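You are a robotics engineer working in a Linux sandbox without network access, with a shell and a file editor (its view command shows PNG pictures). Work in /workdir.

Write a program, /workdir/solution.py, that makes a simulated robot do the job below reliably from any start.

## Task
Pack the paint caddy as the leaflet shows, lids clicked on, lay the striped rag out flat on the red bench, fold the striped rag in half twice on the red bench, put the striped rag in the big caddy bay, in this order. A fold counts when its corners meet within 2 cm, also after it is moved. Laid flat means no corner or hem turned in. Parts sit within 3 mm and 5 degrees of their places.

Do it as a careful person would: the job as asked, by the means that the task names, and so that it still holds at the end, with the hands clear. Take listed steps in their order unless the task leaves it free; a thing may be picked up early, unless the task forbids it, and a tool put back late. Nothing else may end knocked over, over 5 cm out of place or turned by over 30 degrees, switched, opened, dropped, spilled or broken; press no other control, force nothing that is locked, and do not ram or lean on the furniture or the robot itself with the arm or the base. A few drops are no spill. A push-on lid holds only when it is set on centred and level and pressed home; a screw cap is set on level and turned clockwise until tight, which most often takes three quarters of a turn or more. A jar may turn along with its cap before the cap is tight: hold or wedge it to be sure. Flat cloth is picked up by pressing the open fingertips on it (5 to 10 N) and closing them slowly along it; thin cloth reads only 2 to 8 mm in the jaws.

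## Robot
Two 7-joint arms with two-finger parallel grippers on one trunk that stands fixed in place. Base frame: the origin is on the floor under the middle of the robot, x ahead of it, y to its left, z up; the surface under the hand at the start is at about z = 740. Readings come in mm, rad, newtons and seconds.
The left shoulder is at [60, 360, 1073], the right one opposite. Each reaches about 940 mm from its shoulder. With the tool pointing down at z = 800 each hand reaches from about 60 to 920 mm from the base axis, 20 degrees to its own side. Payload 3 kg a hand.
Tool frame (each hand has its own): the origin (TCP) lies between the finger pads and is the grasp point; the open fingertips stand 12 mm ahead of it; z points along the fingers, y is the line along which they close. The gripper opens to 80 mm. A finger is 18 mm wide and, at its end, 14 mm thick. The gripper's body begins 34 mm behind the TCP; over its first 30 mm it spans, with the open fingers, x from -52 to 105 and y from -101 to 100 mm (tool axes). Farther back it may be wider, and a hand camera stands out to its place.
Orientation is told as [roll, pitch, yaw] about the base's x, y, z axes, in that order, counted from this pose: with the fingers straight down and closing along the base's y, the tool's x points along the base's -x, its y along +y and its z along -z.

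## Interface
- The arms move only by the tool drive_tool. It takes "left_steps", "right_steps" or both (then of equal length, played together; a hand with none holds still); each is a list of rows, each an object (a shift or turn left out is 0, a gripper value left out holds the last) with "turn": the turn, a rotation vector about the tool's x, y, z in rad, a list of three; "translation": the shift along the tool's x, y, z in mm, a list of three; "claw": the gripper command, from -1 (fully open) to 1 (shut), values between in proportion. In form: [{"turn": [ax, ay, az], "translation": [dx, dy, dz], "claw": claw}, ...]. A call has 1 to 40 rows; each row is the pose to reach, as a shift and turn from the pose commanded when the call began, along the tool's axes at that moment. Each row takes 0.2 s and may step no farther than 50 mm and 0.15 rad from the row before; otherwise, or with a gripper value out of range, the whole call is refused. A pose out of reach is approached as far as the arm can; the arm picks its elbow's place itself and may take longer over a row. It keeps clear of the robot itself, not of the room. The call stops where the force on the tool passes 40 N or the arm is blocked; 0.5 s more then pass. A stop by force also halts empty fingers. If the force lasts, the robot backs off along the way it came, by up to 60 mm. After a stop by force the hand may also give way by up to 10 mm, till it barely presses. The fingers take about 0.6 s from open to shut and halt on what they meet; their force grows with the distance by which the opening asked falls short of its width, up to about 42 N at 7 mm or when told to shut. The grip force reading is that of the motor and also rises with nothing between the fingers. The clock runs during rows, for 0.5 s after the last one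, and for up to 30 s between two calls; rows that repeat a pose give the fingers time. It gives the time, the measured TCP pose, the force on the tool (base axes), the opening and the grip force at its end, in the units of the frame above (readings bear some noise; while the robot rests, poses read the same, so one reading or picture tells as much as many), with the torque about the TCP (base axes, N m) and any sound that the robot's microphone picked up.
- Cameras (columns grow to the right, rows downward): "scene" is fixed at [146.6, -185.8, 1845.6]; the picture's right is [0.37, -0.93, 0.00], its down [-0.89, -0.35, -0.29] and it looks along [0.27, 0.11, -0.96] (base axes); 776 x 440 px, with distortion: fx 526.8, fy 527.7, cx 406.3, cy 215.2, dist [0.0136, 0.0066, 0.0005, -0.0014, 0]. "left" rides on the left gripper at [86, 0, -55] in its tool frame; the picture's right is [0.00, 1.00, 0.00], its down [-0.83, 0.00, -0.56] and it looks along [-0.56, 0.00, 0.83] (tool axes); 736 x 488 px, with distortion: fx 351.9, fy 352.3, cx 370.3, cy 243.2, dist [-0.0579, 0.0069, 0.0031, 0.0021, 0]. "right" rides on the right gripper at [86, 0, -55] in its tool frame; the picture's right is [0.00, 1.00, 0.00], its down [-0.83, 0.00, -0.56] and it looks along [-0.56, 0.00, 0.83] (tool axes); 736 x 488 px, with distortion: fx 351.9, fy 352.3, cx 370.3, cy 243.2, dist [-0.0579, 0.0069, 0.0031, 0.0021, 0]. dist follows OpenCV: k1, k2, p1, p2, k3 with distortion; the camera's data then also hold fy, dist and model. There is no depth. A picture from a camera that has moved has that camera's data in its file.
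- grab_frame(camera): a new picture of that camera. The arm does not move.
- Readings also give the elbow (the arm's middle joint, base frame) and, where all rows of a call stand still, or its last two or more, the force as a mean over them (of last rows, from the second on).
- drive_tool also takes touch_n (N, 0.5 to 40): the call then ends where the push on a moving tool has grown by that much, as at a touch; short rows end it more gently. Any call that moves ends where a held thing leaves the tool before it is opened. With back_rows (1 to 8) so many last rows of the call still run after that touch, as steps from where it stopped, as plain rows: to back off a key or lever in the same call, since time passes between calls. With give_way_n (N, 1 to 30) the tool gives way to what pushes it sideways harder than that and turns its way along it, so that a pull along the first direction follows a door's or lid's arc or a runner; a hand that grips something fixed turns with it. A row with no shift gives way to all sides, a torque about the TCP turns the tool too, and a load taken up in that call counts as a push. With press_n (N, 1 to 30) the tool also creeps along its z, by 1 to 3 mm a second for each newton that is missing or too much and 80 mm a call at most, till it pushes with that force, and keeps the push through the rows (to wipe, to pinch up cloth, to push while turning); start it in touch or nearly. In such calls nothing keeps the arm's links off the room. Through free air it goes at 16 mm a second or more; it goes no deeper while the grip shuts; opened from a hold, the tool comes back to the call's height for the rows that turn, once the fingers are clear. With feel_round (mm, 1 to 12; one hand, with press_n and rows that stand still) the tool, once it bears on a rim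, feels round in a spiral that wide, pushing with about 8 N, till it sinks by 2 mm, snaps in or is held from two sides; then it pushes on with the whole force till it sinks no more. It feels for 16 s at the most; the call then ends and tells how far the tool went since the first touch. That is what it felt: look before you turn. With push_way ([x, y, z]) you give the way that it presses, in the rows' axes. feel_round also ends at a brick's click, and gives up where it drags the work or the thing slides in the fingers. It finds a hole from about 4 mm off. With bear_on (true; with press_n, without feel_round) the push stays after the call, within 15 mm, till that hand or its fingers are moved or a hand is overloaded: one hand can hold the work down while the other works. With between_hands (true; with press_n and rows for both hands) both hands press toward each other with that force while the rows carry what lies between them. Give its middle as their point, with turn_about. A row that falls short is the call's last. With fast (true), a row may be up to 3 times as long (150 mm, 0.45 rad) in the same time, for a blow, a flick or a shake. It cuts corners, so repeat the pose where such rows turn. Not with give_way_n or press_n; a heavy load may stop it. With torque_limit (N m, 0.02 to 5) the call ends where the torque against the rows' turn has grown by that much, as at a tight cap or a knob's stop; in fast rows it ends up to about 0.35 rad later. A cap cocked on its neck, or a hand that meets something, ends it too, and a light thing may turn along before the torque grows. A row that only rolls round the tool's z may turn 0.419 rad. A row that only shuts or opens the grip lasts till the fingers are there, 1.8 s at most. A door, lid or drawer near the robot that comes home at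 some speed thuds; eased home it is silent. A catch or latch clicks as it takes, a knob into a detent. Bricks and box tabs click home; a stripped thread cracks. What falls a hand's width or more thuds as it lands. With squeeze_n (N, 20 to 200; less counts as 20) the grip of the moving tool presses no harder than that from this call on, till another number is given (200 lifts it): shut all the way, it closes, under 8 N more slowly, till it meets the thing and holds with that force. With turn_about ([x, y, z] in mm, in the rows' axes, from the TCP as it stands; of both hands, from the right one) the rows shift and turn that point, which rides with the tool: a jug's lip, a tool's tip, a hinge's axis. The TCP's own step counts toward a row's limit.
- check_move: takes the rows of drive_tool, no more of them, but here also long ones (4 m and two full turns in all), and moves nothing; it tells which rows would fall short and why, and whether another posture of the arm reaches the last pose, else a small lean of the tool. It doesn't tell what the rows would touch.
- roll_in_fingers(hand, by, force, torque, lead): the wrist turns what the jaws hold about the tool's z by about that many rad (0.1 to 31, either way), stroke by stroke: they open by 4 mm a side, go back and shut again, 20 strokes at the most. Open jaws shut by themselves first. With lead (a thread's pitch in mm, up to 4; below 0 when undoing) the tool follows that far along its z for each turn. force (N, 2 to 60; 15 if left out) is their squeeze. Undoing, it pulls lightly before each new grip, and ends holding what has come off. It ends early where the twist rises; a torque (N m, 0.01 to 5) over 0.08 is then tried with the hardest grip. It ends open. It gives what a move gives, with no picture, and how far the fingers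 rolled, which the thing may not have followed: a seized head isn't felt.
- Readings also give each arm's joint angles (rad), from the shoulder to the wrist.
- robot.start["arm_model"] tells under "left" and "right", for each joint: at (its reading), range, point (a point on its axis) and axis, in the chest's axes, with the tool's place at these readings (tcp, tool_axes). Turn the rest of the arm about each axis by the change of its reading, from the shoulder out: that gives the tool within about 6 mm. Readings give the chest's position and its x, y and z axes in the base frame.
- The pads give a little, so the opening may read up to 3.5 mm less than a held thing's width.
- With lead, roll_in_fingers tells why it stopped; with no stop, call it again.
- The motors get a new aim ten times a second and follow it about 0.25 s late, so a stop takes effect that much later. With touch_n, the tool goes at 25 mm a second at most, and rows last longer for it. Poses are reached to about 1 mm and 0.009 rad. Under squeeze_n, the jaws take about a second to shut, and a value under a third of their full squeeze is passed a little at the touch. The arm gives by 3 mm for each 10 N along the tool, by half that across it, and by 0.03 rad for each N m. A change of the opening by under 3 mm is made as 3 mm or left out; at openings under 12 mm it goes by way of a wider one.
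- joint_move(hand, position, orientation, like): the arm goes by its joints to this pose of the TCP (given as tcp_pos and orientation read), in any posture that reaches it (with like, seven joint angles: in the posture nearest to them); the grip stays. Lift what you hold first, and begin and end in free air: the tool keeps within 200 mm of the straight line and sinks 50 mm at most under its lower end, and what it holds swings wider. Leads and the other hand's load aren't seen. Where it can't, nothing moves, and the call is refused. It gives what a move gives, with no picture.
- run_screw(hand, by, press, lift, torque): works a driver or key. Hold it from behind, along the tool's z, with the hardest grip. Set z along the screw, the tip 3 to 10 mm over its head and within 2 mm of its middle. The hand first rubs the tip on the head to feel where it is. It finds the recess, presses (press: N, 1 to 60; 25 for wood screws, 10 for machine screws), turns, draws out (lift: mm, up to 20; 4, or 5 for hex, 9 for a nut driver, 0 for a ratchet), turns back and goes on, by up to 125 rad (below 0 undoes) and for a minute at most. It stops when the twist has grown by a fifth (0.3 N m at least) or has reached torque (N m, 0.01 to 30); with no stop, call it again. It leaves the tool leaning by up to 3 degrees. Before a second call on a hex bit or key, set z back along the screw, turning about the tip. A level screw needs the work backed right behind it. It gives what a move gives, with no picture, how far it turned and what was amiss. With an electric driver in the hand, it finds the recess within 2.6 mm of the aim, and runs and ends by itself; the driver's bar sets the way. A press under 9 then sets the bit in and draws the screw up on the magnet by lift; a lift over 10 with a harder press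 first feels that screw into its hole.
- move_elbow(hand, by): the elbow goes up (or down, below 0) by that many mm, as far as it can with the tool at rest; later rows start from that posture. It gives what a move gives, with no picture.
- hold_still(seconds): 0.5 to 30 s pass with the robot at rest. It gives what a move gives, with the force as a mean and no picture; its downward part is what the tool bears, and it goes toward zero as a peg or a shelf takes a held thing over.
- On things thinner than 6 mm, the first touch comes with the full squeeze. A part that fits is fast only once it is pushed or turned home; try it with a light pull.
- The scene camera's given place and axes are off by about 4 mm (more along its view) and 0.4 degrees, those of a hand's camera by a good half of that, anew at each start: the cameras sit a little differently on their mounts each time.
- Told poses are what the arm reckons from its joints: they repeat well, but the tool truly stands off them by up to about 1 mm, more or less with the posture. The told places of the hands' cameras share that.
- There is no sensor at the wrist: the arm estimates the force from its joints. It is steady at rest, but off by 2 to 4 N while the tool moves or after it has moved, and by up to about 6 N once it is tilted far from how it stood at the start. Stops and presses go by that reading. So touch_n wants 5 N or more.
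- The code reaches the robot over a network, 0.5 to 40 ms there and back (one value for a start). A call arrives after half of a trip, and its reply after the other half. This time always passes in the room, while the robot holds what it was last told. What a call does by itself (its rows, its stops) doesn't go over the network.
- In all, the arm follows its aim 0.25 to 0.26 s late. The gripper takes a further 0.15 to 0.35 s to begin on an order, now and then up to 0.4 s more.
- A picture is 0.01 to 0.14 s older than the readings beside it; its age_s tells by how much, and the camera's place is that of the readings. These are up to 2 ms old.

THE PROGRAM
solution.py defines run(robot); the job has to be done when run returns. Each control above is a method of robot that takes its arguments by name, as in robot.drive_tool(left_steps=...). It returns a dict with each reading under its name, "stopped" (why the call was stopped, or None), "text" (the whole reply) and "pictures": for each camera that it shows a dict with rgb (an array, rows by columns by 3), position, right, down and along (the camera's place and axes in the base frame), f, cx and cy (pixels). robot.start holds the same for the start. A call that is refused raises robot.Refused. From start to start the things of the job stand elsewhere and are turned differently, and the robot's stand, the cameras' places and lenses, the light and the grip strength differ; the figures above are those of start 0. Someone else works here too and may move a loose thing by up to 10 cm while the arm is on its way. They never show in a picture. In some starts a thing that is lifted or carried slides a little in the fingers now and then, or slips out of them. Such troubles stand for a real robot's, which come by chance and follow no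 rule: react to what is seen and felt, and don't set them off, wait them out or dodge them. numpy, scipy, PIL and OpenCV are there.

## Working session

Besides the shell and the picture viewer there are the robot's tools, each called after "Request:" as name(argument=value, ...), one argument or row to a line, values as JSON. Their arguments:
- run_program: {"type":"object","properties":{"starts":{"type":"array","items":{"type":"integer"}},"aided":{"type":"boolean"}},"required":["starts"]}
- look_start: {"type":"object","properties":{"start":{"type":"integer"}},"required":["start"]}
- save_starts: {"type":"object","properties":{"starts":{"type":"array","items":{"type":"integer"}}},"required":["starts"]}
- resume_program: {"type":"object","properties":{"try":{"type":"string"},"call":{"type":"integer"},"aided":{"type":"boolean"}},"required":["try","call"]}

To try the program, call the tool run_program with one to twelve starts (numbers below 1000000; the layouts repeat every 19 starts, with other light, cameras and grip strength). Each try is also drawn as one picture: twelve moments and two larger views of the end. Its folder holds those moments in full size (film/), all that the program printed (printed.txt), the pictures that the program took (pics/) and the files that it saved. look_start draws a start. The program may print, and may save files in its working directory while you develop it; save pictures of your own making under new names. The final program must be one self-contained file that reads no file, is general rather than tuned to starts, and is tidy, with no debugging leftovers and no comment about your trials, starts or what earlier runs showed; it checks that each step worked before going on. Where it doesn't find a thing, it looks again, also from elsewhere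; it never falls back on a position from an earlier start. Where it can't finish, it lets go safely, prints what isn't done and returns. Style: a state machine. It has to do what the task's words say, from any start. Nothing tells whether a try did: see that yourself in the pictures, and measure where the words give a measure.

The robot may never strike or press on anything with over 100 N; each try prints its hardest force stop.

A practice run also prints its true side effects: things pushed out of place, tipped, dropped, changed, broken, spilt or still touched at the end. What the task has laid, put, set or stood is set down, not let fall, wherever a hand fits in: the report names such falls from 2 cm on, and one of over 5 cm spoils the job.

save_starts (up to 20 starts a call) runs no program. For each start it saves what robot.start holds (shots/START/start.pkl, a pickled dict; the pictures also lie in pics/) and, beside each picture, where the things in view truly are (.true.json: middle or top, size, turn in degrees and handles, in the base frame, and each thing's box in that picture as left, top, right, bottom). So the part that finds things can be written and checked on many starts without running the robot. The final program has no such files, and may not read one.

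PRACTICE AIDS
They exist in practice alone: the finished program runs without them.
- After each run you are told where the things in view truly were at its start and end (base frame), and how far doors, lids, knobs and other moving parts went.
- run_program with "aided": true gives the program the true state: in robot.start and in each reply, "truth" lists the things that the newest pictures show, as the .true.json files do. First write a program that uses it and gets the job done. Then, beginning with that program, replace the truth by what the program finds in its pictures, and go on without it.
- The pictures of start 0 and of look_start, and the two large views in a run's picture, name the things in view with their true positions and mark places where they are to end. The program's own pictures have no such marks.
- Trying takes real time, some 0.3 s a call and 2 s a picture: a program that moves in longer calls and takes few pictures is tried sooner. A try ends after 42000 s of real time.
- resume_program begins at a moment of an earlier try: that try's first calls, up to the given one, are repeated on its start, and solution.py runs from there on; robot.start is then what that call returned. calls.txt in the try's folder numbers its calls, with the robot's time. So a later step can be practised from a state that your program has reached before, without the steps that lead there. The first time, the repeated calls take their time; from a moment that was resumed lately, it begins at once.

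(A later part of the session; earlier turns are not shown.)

```bash
cd /workdir; ls; ls runs | tail -30; wc -l parts/*.py
```

```text
data
dev
parts
pics
runs
shots
solution.py
start0
view
042_start168
042_start169
043_start168
044_start168
045_start168
046_start168
047_start168
048_start168
049_start168
050_start168
051_start168
052_start168
053_start168
054_start168
055_start168
056_start168
057_start168
058_start168
059_start171
059_start172
059_start173
059_start174
059_start176
059_start178
059_start180
059_start182
059_start183
059_start185
059_start187
059_start189
   235 parts/10_motion.py
   531 parts/20_sight.py
   284 parts/30_cell.py
   602 parts/40_pack.py
   163 parts/45_cloth.py
   676 parts/50_rag.py
    54 parts/90_main.py
  2545 total
```

```bash
cd /workdir; cat parts/50_rag.py
```

```text
# ---------------------------------------------------------------- handling the rag
# Work with both hands is planned in a frame that has the left hand on its +y side. A lane is such a frame on
# free bench; a path lists (distance still to go along its x, height of the hands, roll of the hands).

PINCH_Z, CLEAR_Z = BENCH_Z + 19, BENCH_Z + 290
PINCH_FORCE, HEM_OPENING = 8.0, 40.0
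TRAIL_PATH = [(550, 1255, 0), (490, 1230, 0), (90, 830, 0), (0, 800, 0)]
SPAN_PATH = [(300, 1020, 0), (280, 990, 0), (80, 800, 0), (0, 765, 0)]
# The cloth keeps a sharp bend, so the hands let a hem go while they still hold it up, rolled in line with it.
HEM_Z, HEM_ROLL = BENCH_Z + 56, 0.6
HEM_EXIT = (-20, HEM_Z + 8, HEM_ROLL)
# Into the bay: (y of the crease in the caddy's frame, height, roll of the hand).
STOW_PATH = [(280, 762, 0.0), (230, 790, -0.25), (175, 815, -0.45), (105, 815, -0.45), (47, 790, -0.25), (-1, 774, -0.3)]
SPREAD_PATH = [(330, BENCH_Z + 305, 0), (285, BENCH_Z + 275, 0), (90, HEM_Z + 20, 0.3), (10, HEM_Z, HEM_ROLL)]
# By the number of folds made: the least and the most that the outline's sides may measure along x and y,
# and how far it may stay from the corners of its straightened sides.
NEAT_SIZES = np.array([[(420, 283), (446, 306)], [(288, 210), (306, 221.5)], [(138, 205), (166, 232)]])
NEAT_GAPS = (11.0, 9.0, 17.0)
# For either fold: the fingers' distance from the sides, the hands' tilts to try, the aim's offset,
# and by how much the crease is lifted on the way, which leaves it round.
FOLD_INSETS, FOLD_TILTS = (32.0, 25.0), ((0.02, 0.04), (0.045, 0.06, 0.08))
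FOLD_OFFSETS, FOLD_LIFTS = ((6.0, -3.0), (7.5, 2.0)), ((5.0, 5.0), (18.0, 0.0))
FOLD_OPENING, FOLD_HOLD = 46.0, 36.0
# Grips to try on the last crease: the inner finger's distance from it, the opening, the tilt and the least width
# held; each with its share of the way from the crease's middle to its closed end.
EDGE_GRIP, DEEP_GRIP = (18.0, 32.0, 0.11, 3.0), (42.0, 52.0, 0.06, 0.7)
CREASE_GRIPS = [(EDGE_GRIP, share) for share in (0.0, 0.82, 0.88, 0.79)] + [(DEEP_GRIP, 0.0)] * 2


def first_of(choices):
    return next(filter(None, choices), {})


def pair(gap, lean=0.0):
    """Both hands back to back on a frame's y axis, closing along its x."""
    return {hand: (np.array([0, SIDE[hand] * gap / 2, 0]), attitude(-SIDE[hand] * math.pi / 2, -lean)) for hand in HANDS}


def alone(hand, roll=0.0):
    """One hand at a frame's origin, closing along its y."""
    return {hand: (np.zeros(3), attitude(0.0, 0.0, roll))}


def shifted(poses, frame, shift):
    """Poses of hands, given in a frame and shifted in it, in the base frame."""
    return {hand: (placed(frame, place + shift), turned(UP * frame[2]) @ axes) for hand, (place, axes) in poses.items()}


def leeway(place):
    """How far a hand may lean to gain reach; the higher it is, the farther."""
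    return np.interp(place[2] - BENCH_Z, (28, 38, 55, 190, 310, 400), (0.0, 0.2, 0.3, 0.45, 0.55, 0.95))


def eased(hand, place, axes):
    """Above the bench, a hand leans away from its shoulder, or toward it, if it needs to for its reach."""
    hinge = unit(np.cross(place - SHOULDER[hand], UP))
    for _ in range(round(leeway(place) / 0.025)):
        span = stretch(hand, place, axes)
        lean = np.sign(span - np.clip(span, WRIST_NEAR + 10, WRIST_FAR - 10))
        axes = turned(0.025 * (-1 if wrist_bend(hand, place, axes) < LEAST_BEND - 0.03 else lean) * hinge) @ axes
    return place, axes


def tilted(poses, inward, angle):
    """Poses at an edge of the cloth, rolled so that the outer finger, which has none under it, nears the bench."""
    return {hand: (place, turned(angle * np.cross(at(inward, 0), UP)) @ axes) for hand, (place, axes) in poses.items()}


def widened(grips, gain):
    return {hand: (place + (0, SIDE[hand] * gain / 2, 0), axes) for hand, (place, axes) in grips.items()}


def along(grips, lane, way, path):
    """The stations of hands that follow a path on a lane, this way along its x."""
    return [shifted({hand: (place, turned([0, way * roll, 0]) @ axes) for hand, (place, axes) in grips.items()},
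                    lane, (-way * togo, 0, z)) for togo, z, roll in path]


def fold_path(half, lifts, roll=0.0):
    """Over a crease and down at a slant, so that the flap hangs straight; only the last bit draws it taut."""
    slant = [(togo, BENCH_Z + togo - 10 + lift, share * roll)
             for togo, lift, share in zip((half, 0.62 * half, 56), (*lifts, 0), (0, 0, 0.6))]
    return [(1.5 * half, BENCH_Z + 0.8 * half, 0), *slant, (21, BENCH_Z + 38, roll)]


def last_roll(grips, lane):
    """How far the wrists can roll as the hands end a fold on this lane."""
    for roll in (0.5, 0.4, 0.3, 0.2):
        poses = along(grips, lane, -1, [(-9, BENCH_Z + 46, roll)])[0]
        if all(wrist_bend(hand, *pose) > LEAST_BEND for hand, pose in poses.items()):
            break
    return roll


class Folder:
    """The states that lay the rag out flat, fold it twice and put it in the big bay."""

    def __init__(self, site):
        self.site, self.arms = site, site.arms
        self.spot = self.outline = self.corners = self.yaw = None
        self.tips, self.strokes = [], []
        self.held_at, self.smoothed, self.facing = np.zeros(2), 0, -1
        self.hangs = self.short_hangs = self.misses = self.spreads = self.slides = self.folds = self.done = 0

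    # -- looking

    def blanked(self, hand, view):
        """A hand's picture without the caddy, the leaflet and the other arm."""
        self.site.hide_caddy(view)
        self.site.hide_leaflet(view)
        place, axes = self.arms.pose(OTHER[hand])
        hull = place + HAND_HULL @ axes.T
        view.hide(hull)
        view.hide(np.vstack([hull[-4:], hull[-4:] - hull[-4:].mean(axis=0) + self.arms.reading[OTHER[hand] + "_elbow"]]))
        return view

    def see(self, hand, spot, distance):
        """The rag's outline near a spot; where part of it is out of sight, the hand looks again from elsewhere."""
        views = []
        for yaw in (0.0, 0.6, -0.6):
            target = at(spot + 0.2 * distance * heading(yaw), BENCH_Z)
            views.append(self.blanked(hand, self.site.look_at(hand, target, distance, attitude(yaw, 0.5))))
            self.outline = rag_on_bench(self.site, views)
            spot = self.spot = self.outline.middle
            if self.site.busy or not self.outline.cut.any():
                break
        return self.outline

    # -- planning and moving

    def can_pinch(self, poses):
        points = self.site.obstacles()
        return all(in_reach(hand, place, axes, 4) and clearance(place, axes, 46, points) > 2
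                   for hand, (place, axes) in poses.items())

    def pinch_pose(self, hand, spot, yaw, leans=(0.0, 0.15, -0.15, 0.3, -0.3, -0.45)):
        """A hand and its pose for a pinch at a spot, with the first of these leans that will do; else nothing."""
        choices = ({hand: (at(spot, PINCH_Z), attitude(yaw, -lean))} for lean in leans)
        return first_of(filter(self.can_pinch, choices))

    def fold_poses(self, frame, length):
        """Poses for both hands near the ends of an edge that lies on a frame's y axis and faces its x, or None."""
        poses = {}
        for hand in HANDS:
            spot = placed(frame, (FOLD_OPENING / 2 - FOLD_HOLD, SIDE[hand] * (length / 2 - FOLD_INSETS[self.folds])))
            leans = (0.27, 0.35, 0.15, 0.05) if hand == "right" else (0.2, 0.3) if self.folds else (0.2, 0.1, 0.0)
            poses.update(self.pinch_pose(hand, spot, frame[2] - SIDE[hand] * math.pi / 2, leans))
        return poses if len(poses) == 2 else None

    def lane(self, footprint, stations, later, yaws, spots=None):
        """The cost of the best frame, if any, where a footprint lies free and the hands reach; and that frame.

        Room for the stations of later work, the first of the yaws and a place in line with the bay are preferred.
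        """
        site = self.site
        spots = Grid(site.bench, 640, 10.0).xy.reshape(-1, 2) if spots is None else spots
        spots = np.pad(spots[site.room(spots) > 0], ((0, 0), (0, 1)))
        best, least = None, np.inf
        for yaw in yaws:
            turn = np.array([0, 0, yaw])
            covered = spots[:, None, :2] + placed(turn, footprint)
            margins = [site.room(covered).min(axis=1) - 2]
            musts = margins[:]
            for hand, (place, axes) in [pose for poses in stations + later for pose in shifted(poses, turn, 0).items()]:
                span = stretch(hand, spots + place, axes)
                room = site.above_furniture(spots[:, None] + place + HAND_HULL @ axes.T).min(axis=1)
                reach = np.minimum(WRIST_FAR - 4 - span, span - WRIST_NEAR - 15) + 145 * leeway(place)
                bend = 30 + 150 * (wrist_bend(hand, spots + place, axes) - LEAST_BEND)
                musts.append(np.minimum(reach, room - 2))
                margins.append(np.minimum(musts[-1], bend))
            cost = np.exp(-np.maximum(margins + 2 * margins[:1], -200) / 20).sum(axis=0) + 0.6 * abs(yaw - yaws[0])
            cost += abs(within(site.caddy, covered.mean(axis=1))[:, 0]) / 500 + 3 * np.less(margins, 0).sum(axis=0)
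            cost[np.min(musts[:1 + sum(map(len, stations))], axis=0) < 0] = np.inf
            if cost.min(initial=np.inf) < least:
                best, least = np.array([*spots[cost.argmin(), :2], yaw]), cost.min()
        return least, best

    def follow(self, stations, **options):
        return self.arms.travel({hand: [eased(hand, *poses[hand]) for poses in stations]
                                 for hand in stations[0]}, **options)

    def closing_in(self, frame, gap, lean):
        """Stations high over a frame that take the hands from side by side to close together on its y axis."""
        return [shifted(pair(gap + share * (320 - gap), lean), subframe(frame, 0, 0, -share * frame[2]), (0, 0, CLEAR_Z))
                for share in (1.0, 0.75, 0.5, 0.25, 0.0)]

    def approach(self, poses, opening):
        routes = {hand: self.site.way(hand, place + 90 * UP, axes) for hand, (place, axes) in poses.items()}
        self.arms.travel(routes, opening=opening)

    def close_in(self, frame, gap, lean, opening):
        stations = self.closing_in(frame, gap, lean)
        self.arms.travel({hand: self.site.way(hand, *pose) for hand, pose in stations[0].items()}, opening=opening)
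        self.follow(stations[1:])

    def press_on(self, poses, opening, force):
        self.follow([shifted(poses, np.zeros(3), 22 * UP)], opening=opening)
        self.follow([poses], touch_n=10)
        self.arms.jaws(list(poses), [opening] * 3, press_n=force)

    def pinch(self, poses, opening, anchor=(0, 0), check=True):
        """Press the open fingertips on the cloth and close them; a finger on the anchor's side stays where it is."""
        arms = self.arms
        self.press_on(poses, opening, PINCH_FORCE)
        gaps = [opening] * 3 + [*np.linspace(opening, 13, int(opening / 6)), 0, 0, 0, 0]
        lagging = [opening, *gaps[:-4], 6, 6, 6]
        self.site.busy += list(poses)
        arms.play({hand: [(arms.aim[hand][0] + at(anchor, 0) * (opening - lag) / 2, axes, gap)
                          for gap, lag in zip(gaps if any(anchor) else gaps[:-2], lagging)]
                   for hand, (_, axes) in poses.items()}, press_n=PINCH_FORCE)
        if check:
            self.check_hold()

    def holds(self, hand):
        return 0.7 < self.arms.width(hand) < 25

    def check_hold(self):
        for hand in self.site.busy:
            if not self.holds(hand):
                raise Setback(f"the rag is not in the {hand} hand")

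    def grips(self, frame):
        """The poses of the hands that hold the rag, in a frame and without their height."""
        return {hand: (at(within(frame, place), 0), turned(-UP * frame[2]) @ axes)
                for hand, (place, axes) in self.arms.aim.items() if hand in self.site.busy}

    def drape(self, frame, ways, path, size, yaws, rise, later=lambda way: [], span=None):
        """Lift the rag off a frame, turn with it to a free lane, and lay it down along that; gives the lane.

        The lane also suits the stations of later work. With a span, the hands draw the held edge taut first.
        """
        arms, hands = self.arms, self.site.busy
        grips = self.grips(frame)
        slack = span - norm(grips["left"][0] - grips["right"][0]) if span else 0.0
        plans = []
        for rank, way in enumerate(ways):
            footprint = border(size[0] / 2, size[1] / 2, 9) + (way * (20 - size[0] / 2), 0)
            stations = along(widened(grips, slack), np.zeros(3), way, path + ([HEM_EXIT] if span else []))
            cost, lane = self.lane(footprint, stations, later(way), yaws)
            plans.append((cost + 12 * rank, way, lane, footprint))
        _, way, lane, footprint = min(plans, key=lambda plan: plan[0])
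        if lane is None:
            raise Setback("there is no room for the rag on the bench")
        self.spot, self.held_at = placed(lane, footprint.mean(axis=0)), lane[:2]
        start = along(grips, lane, way, path)[0]
        before, after = (angles(hands[0], *poses[hands[0]])[0][0] for poses in (arms.aim, start))
        change = subframe(lane, -way * path[0][0], 0) - frame
        change[2] = after - before + wrap(change[2] - after + before)
        self.follow([shifted(grips, frame + share * change, (0, 0, rise + share * (path[0][1] - rise)))
                     for share in np.arange(6) / 6] + [start], speed=180)
        self.check_hold()
        if span:
            grips = widened(grips, self.pull_taut(slack))
        self.follow(along(grips, lane, way, path[1:]), speed=140)
        self.check_hold()
        return lane

    def pull_taut(self, slack):
        """Draw the hands apart till the edge between them is straight; tells by how much."""
        arms = self.arms
        before = arms.aim["left"][0] - arms.aim["right"][0]

        def spread(by, **options):
            return self.follow([{hand: (place + SIDE[hand] * unit(before) * by / 2, axes)
                                 for hand, (place, axes) in arms.aim.items()}], **options)

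        spread(-8)
        if not spread(max(slack, 0) + 42, speed=10, touch_n=5):
            raise Setback("the rag's edge does not come taut")
        spread(-6)
        return max(norm(arms.aim["left"][0] - arms.aim["right"][0]) - norm(before), 0.0)

    def let_go(self, opening=40, exits=((0, 0, 90),), keep=()):
        arms, hands = self.arms, [hand for hand in self.site.busy if hand not in keep]
        self.site.busy = list(keep)
        arms.jaws(hands, [opening])
        self.follow([{hand: (arms.aim[hand][0] + step, arms.aim[hand][1]) for hand in hands} for step in exits], speed=90)

    def set_aside(self):
        """Put the rag down on free bench from the one hand that holds it."""
        place = self.arms.aim[self.site.busy[0]][0]
        height = max(place[2], BENCH_Z + 240)
< truncated lines 285-413 >
...ENCH_Z + 40))
            self.let_go(JAW)
            return State.HANG_RAG
        self.approach(poses, 40)
        self.pinch(poses, 40)
        frame = between(arms.aim["right"][0], arms.aim["left"][0])
        ends = [shifted(pair(410), np.array([-way * 110, -side * 75, side * way * 0.58]), UP * PINCH_Z) for side in (1, -1)]
        self.drape(frame, [way], SPAN_PATH, (250, 540), np.radians([0, 12, -12, 24, -24, -36]), BENCH_Z + 200,
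                   lambda _: ends)
        self.let_go(60)
        return State.READ_RAG

    def spread_rag(self):
        """Held by the two corners of a long edge, the rag hangs open and can be laid out.

        Laid out anew, it is turned over, so that a corner that has curled under comes to lie on top.
        """
        def folding(way):
            middle = np.array([way * (20 - RAG_SHORT / 2), 0, 0])
            return (along(pair(240, 0.1), middle - UP * math.pi / 2, -1, [(200, PINCH_Z, 0)])
                    + along(pair(175, 0.27), middle, -1, [(-155, HEM_Z, 0.4)]))

        frame = between(self.arms.aim["right"][0], self.arms.aim["left"][0])
        way = -self.facing if self.spreads > 1 else 1
        lane = self.drape(frame, [way, -way], SPREAD_PATH, (RAG_SHORT + 10, RAG_LONG + 90),
                          np.radians([0, 6, -6, 14, 22, 30]), BENCH_Z + 220, folding, RAG_LONG - 34)
        self.smoothed = 0
        self.let_hem_go(unit(lane[:2] - self.spot))
        self.site.retreat()
        return State.READ_RAG

    def let_hem_go(self, way):
        """Open the fingers and draw them from under the hem in this direction, so that it sinks."""
        poses = {hand: self.arms.aim[hand] for hand in self.site.busy}
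        self.site.busy = []
        self.arms.jaws(list(poses), [HEM_OPENING])
        self.follow([shifted(tilted(poses, -way, roll), np.zeros(3), at(onward * way, rise))
                     for onward, rise, roll in ((30, 8, 0.0), (36, 60, -0.3))], speed=70)

    def smooth_rag(self):
        """Stroke outward over each corner or hem that stands up or is turned over, and press it down."""
        arms, self.smoothed = self.arms, self.smoothed + 1
        for spot, outward in self.strokes:
            choices = (self.pinch_pose(hand, spot - 10 * outward, yaw) for hand in HANDS for yaw in (0.0, -0.8, 0.8))
            for hand, (place, axes) in first_of(choices).items():
                place = place + UP * (BENCH_Z + 7.5 - lowest_of_hand(place, axes, 0))
                start = place - at(75 * outward, 0)
                self.site.go(hand, start + 45 * UP, axes, opening=0)
                arms.travel({hand: [(start, axes), (place, axes)]}, speed=90)
                arms.move(hand, place - 7 * UP, touch_n=6)
                arms.move(hand, place + 45 * UP)
        return State.READ_RAG

    # -- folding it and putting it away

    def find_again(self, frame, guess, reach):
        """Where the hands' cameras now show the end of the rag that lay on a frame's y axis."""
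        views, pattern = [self.site.look(hand) for hand in HANDS], self.outline.pattern(frame, 60)
        for reach, step, cell in ((reach, 2.0, 3.0), (5, 0.4, 1.0)):
            guess, score = match_pattern(views, pattern, BENCH_Z + 3, guess, reach,
                                         guess[2] + np.radians(step * np.arange(-4, 5)), cell)
        if score < 0.35:
            raise Setback("the rag is not where it had been seen")
        return guess

    def halving_lane(self, target, grips):
        """How far the rag is best drawn along in the first fold, for the sake of both folds; gives its trailing end."""
        middle = np.array([RAG_LONG / 4, 0, math.pi / 2])
        stations = (along(grips, np.zeros(3), -1, [(5, BENCH_Z + 40, 0.5)])
                    + along(pair(165, 0.27), middle, -1, [(130, PINCH_Z, 0), (-150, HEM_Z, 0.4)]))
        _, lane = self.lane(placed(middle, border(RAG_SHORT / 2, RAG_LONG / 4, 9)), [], stations, target[2:],
                            placed(target, patch(0, 380, 0, 0, 39, 1)))
        return target if lane is None else lane

    def left_behind(self, source):
        """Whether a layer still lies where the loose corners of the lifted edge were."""
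        spots = placed(at(self.corners[2], source[2]), [[at(xy, BENCH_Z + 2) for xy in patch(-18, -8, -70, -15, 4, 10)]])
        return (tint(self.site.look("left").colours_at(spots), 1) < 0.55 * tint(BENCH_COLOUR, 1)).mean() > 0.3

    def take_layers(self, poses, source):
        """Pinch an edge and raise it a little; where a layer slips or bunches, try again with more tilt."""
        inward = -heading(source[2])
        for tilt in FOLD_TILTS[self.folds]:
            self.pinch(tilted(poses, inward, tilt), FOLD_OPENING, inward, check=False)
            grips, low = self.grips(subframe(source, 3 - FOLD_HOLD, 0)), dict(self.arms.aim)
            self.follow([shifted(low, np.zeros(3), at(20 * inward, 40))], speed=90)
            bunched = self.arms.width("left") > 8 and tilt < FOLD_TILTS[self.folds][-1]
            if all(map(self.holds, HANDS)) and not (self.folds and (bunched or self.left_behind(source))):
                return grips
            self.follow([shifted(low, np.zeros(3), 5 * UP)], speed=90)
            self.site.busy = []
        raise Setback("the rag's edge is not in both hands")

    def fold_over(self):
        """Take an end of the rag by its corners and lay it on the opposite end."""
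        corners, folds = self.corners, self.folds
        source, target = between(corners[1], corners[2]), between(corners[0], corners[3])
        poses = self.fold_poses(source, norm(corners[2] - corners[1]))
        if poses is None:
            return self.begin_anew(self.outline.hems(self.held_at))
        gap, half = norm(poses["left"][0] - poses["right"][0]), norm((source - target)[:2]) / 2
        self.close_in(source, gap, 0.25, FOLD_OPENING)
        grips, path = self.take_layers(poses, source), fold_path(half, FOLD_LIFTS[folds])
        lane = target if folds else self.halving_lane(target, grips)
        self.follow(along(grips, target, -1, path[:1]) + along(grips, lane, -1, path[:3]), speed=120)
        self.check_hold()
        lane = self.find_again(target, lane, 45)
        aside = folds * (norm(corners[3] - corners[0]) - norm(corners[2] - corners[1])) / 2
        goal = subframe(lane, FOLD_OFFSETS[folds][0], FOLD_OFFSETS[folds][1] + aside)
        self.follow(along(grips, goal, -1, fold_path(half, FOLD_LIFTS[folds], last_roll(grips, goal))[3:]), speed=90)
        self.check_hold()
        self.let_hem_go(-heading(lane[2]))
        self.folds, self.yaw = folds + 1, lane[2] if folds else handy(lane[2] + math.pi / 2)
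        room = self.site.beside_caddy(placed(lane, patch(half, half, -RAG_SHORT / 2, RAG_SHORT / 2, 1, 5))).min()
        onward = 0.0 if folds else max(102 - room, 0.0)
        self.stroke_hem(lane, grips, FOLD_INSETS[folds], onward)
        self.spot, self.smoothed, self.slides = placed(lane, (half / 2 - onward, 0)), 0, 0
        self.follow(self.closing_in(subframe(lane, 130, 0), gap, 0.25)[::-1])
        self.site.retreat()
        return State.READ_RAG

    def stroke_hem(self, lane, grips, inset, onward):
        """Stroke outward over both corners of a hem that has just been laid down, press them, and draw them on."""
        arms, height, outer = self.arms, PINCH_Z + 4.5 * self.folds, widened(grips, 2 * (inset - 16))
        first = [(70, height + 55, 0), (70, height, 0), (4, height, 0), (4, height + 35, 0)] * (self.folds - 1)
        self.follow(along(widened(outer, -40), lane, -1, first)
                    + along(widened(outer, -30), lane, -1, [(70, height + 50, 0), (70, height, 0)])
                    + along(outer, lane, -1, [(12, height, 0), (12, height - 3 * self.folds, 0)]), speed=80, opening=0)
        arms.jaws(HANDS, [0] * 3, press_n=5)
        if onward:
            self.follow([shifted(arms.aim, np.zeros(3), at(-onward * heading(lane[2]), 0))], speed=60, press_n=5)
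        self.follow([shifted(arms.aim, np.zeros(3), 75 * UP)], speed=120)

    def dab(self, hand, place):
        """Press the shut fingertips on the cloth below a place, and rise again."""
        arms = self.arms
        arms.move(hand, place + 45 * UP, opening=0)
        arms.move(hand, place, speed=60)
        arms.jaws([hand], [0] * 3, press_n=5)
        arms.move(hand, place + 60 * UP, speed=90)

    def uncurl_rag(self):
        """The top corner stays curled from the fold; a slight ridge, raised beside it and pressed flat, turns it down."""
        arms, self.smoothed = self.arms, 1
        hem = between(self.corners[0], self.corners[3])
        corner, inward = subframe(at(self.corners[3], hem[2]), 0, -16), at(heading(hem[2]), 0)
        poses = self.pinch_pose("left", placed(corner, (34, 0)), hem[2] - math.pi / 2, (0.1, 0.0, 0.2, -0.1, 0.3))
        if poses:
            self.approach(poses, 36)
            self.press_on(shifted(poses, np.zeros(3), 3 * UP), 36, 6)
            place, axes = arms.aim["left"]
            gaps = [36] * 3 + [*np.linspace(36, 22, 4), 22, 22, 22]
            arms.play({"left": [(place + inward * (36 - lag) / 2, poses["left"][1], gap)
                                for gap, lag in zip(gaps, [36, *gaps])]}, press_n=6)
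            arms.move("left", arms.aim["left"][0] + 50 * UP, speed=60)
            self.dab("left", poses["left"][0] + 2 * UP)
        return State.READ_RAG

    def slide(self, hand, ground, start, goal):
        """Press the spread fingertips on the folded rag and slide it from one frame to another."""
        arms = self.arms
        place, axes = shifted(alone(hand), start, UP * (ground + 18))[hand]
        self.site.go(hand, place + 45 * UP, axes, opening=JAW)
        self.slides += 1
        arms.move(hand, place, touch_n=10)
        arms.jaws([hand], [JAW] * 3, press_n=7)
        low = arms.aim[hand][0][2]
        self.follow([shifted(alone(hand), start + share * (goal - start), UP * low) for share in (0.5, 1.0)],
                    speed=60, spin=0.5, press_n=7)
        arms.move(hand, arms.aim[hand][0] + 70 * UP, speed=90)

    def turn_rag(self):
        """Slide the folded rag round till its crease faces the big bay."""
        goal = subframe(self.site.caddy, 0, STOW_PATH[0][0] + 99, -math.pi / 2)
        self.slide("left", BENCH_Z, subframe(between(*self.corners[1:3]), -RAG_SHORT / 4 - 3, 0), goal)
        self.spot, self.yaw = goal[:2], goal[2]
        return State.READ_RAG

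    def take_crease(self, frame, length):
        """Pinch the crease on a frame's x axis and raise it; tells where, and how far it reaches beyond the fingers.

        In the middle, a flat crease may slip under the outer finger; near its closed end it is rounder.
        """
        arms, inward = self.arms, heading(frame[2] + math.pi / 2)
        for (hold, opening, tilt, least), share in CREASE_GRIPS:
            poses = shifted(alone("right"), frame, (-share * length / 2, hold - opening / 2, PINCH_Z + 3))
            self.approach(poses, opening)
            self.pinch(tilted(poses, inward, tilt), opening, inward, check=False)
            low = arms.aim["right"][0]
            with contextlib.suppress(Setback):
                arms.move("right", at(low, STOW_PATH[0][1] + 4), speed=60)
                if arms.width("right") > least:
                    return -share * length / 2, hold / 2
                arms.move("right", low + 3 * UP, speed=60)
            self.let_go(20, [30 * UP])
        raise Setback("the rag's crease is not in the hand")

    def stow_rag(self):
        """Draw the folded rag by its crease over the caddy's side, so that its layers never hang free."""
        site, arms = self.site, self.arms
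        frame = subframe(between(self.corners[1], self.corners[2]), 0, 0, math.pi / 2)
        if abs(wrap(frame[2] - site.caddy[2])) > 0.15 or abs(within(site.caddy, frame[:2])[0]) > 25:
            return State.TURN_RAG if self.slides < 4 else self.begin_anew([])
        site.find_caddy_from_above()
        aside, beyond = self.take_crease(frame, norm(self.corners[2] - self.corners[1]))
        start = within(site.caddy, arms.aim["right"][0])[1] - beyond
        self.follow([shifted(alone("right", roll), site.caddy, (aside * np.interp(y, (47, 230), (0.75, 1)), y + beyond, z))
                     for y, z, roll in STOW_PATH if y < start - 20], speed=70)
        self.check_hold()
        onward, laid = at(heading(site.caddy[2] - math.pi / 2), 0), arms.aim["right"][0]
        arms.move("right", laid + 4 * onward - 9 * UP, touch_n=8)
        self.slides = 0
        self.let_go(20, [3 * onward + 15 * UP, 10 * onward + 50 * UP])
        self.dab("right", at(laid - beyond * onward, CADDY_FLOOR + 21))
        return State.CHECK_BAY

    def centre_rag(self):
        """Slide the folded rag off the bay's walls."""
        caddy, corners = self.site.caddy, self.corners
        start = between(corners[1:3].mean(axis=0), corners[[0, 3]].mean(axis=0))
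        self.slide("right", CADDY_FLOOR, subframe(start, 0, 8), subframe(caddy, BAY_MIDDLE[0], BAY_MIDDLE[1] + 8))
        return State.CHECK_BAY

    def check_bay(self):
        """The rag has to lie within the bay, folded as it was; else it is taken out to be done again."""
        site = self.site
        middle, self.yaw = self.part_in_bay(), site.caddy[2] - math.pi / 2
        if middle is None:
            raise Setback("the rag is not in the big bay")
        if self.folds == 2:
            neat = self.is_neat()
            room = (BAY_HALF - abs(within(site.caddy, self.outline.points) - BAY_MIDDLE)).min()
            if -85 < room < 4 and self.slides < 2:
                return State.CENTRE_RAG
            if neat and room > -6:
                self.done = 4
                return State.DONE
        self.done = self.folds = 0
        spot = BAY_MIDDLE + np.clip(within(site.caddy, middle) - BAY_MIDDLE, (-90, 0), (90, 40))
        poses = shifted(alone("right"), site.caddy, at(spot, CADDY_FLOOR + 22))
        self.approach(poses, 60)
        self.pinch(poses, 60)
        self.arms.move("right", self.arms.aim["right"][0] + 300 * UP, speed=120)
        self.set_aside()
        return State.READ_RAG

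    def recover(self):
        """After a setback: put the rag down if it is still held, rise clear and look for it anew."""
        site, arms = self.site, self.arms
        keep = [hand for hand in site.busy if self.holds(hand) and arms.place(hand)[2] > BENCH_Z + 70][:1]
        free, site.busy = [hand for hand in site.busy if hand not in keep], keep
        if free:
            arms.jaws(free, [HEM_OPENING])
        site.retreat()
        for hand in keep:
            try:
                site.go(OTHER[hand], *PARKING[OTHER[hand]])
                self.set_aside()
            except Setback:
                arms.move(hand, at(arms.aim[hand][0], BENCH_Z + 45), touch_n=6)
                self.let_go()
            site.retreat()
        self.spot = None
        return State.READ_RAG
```

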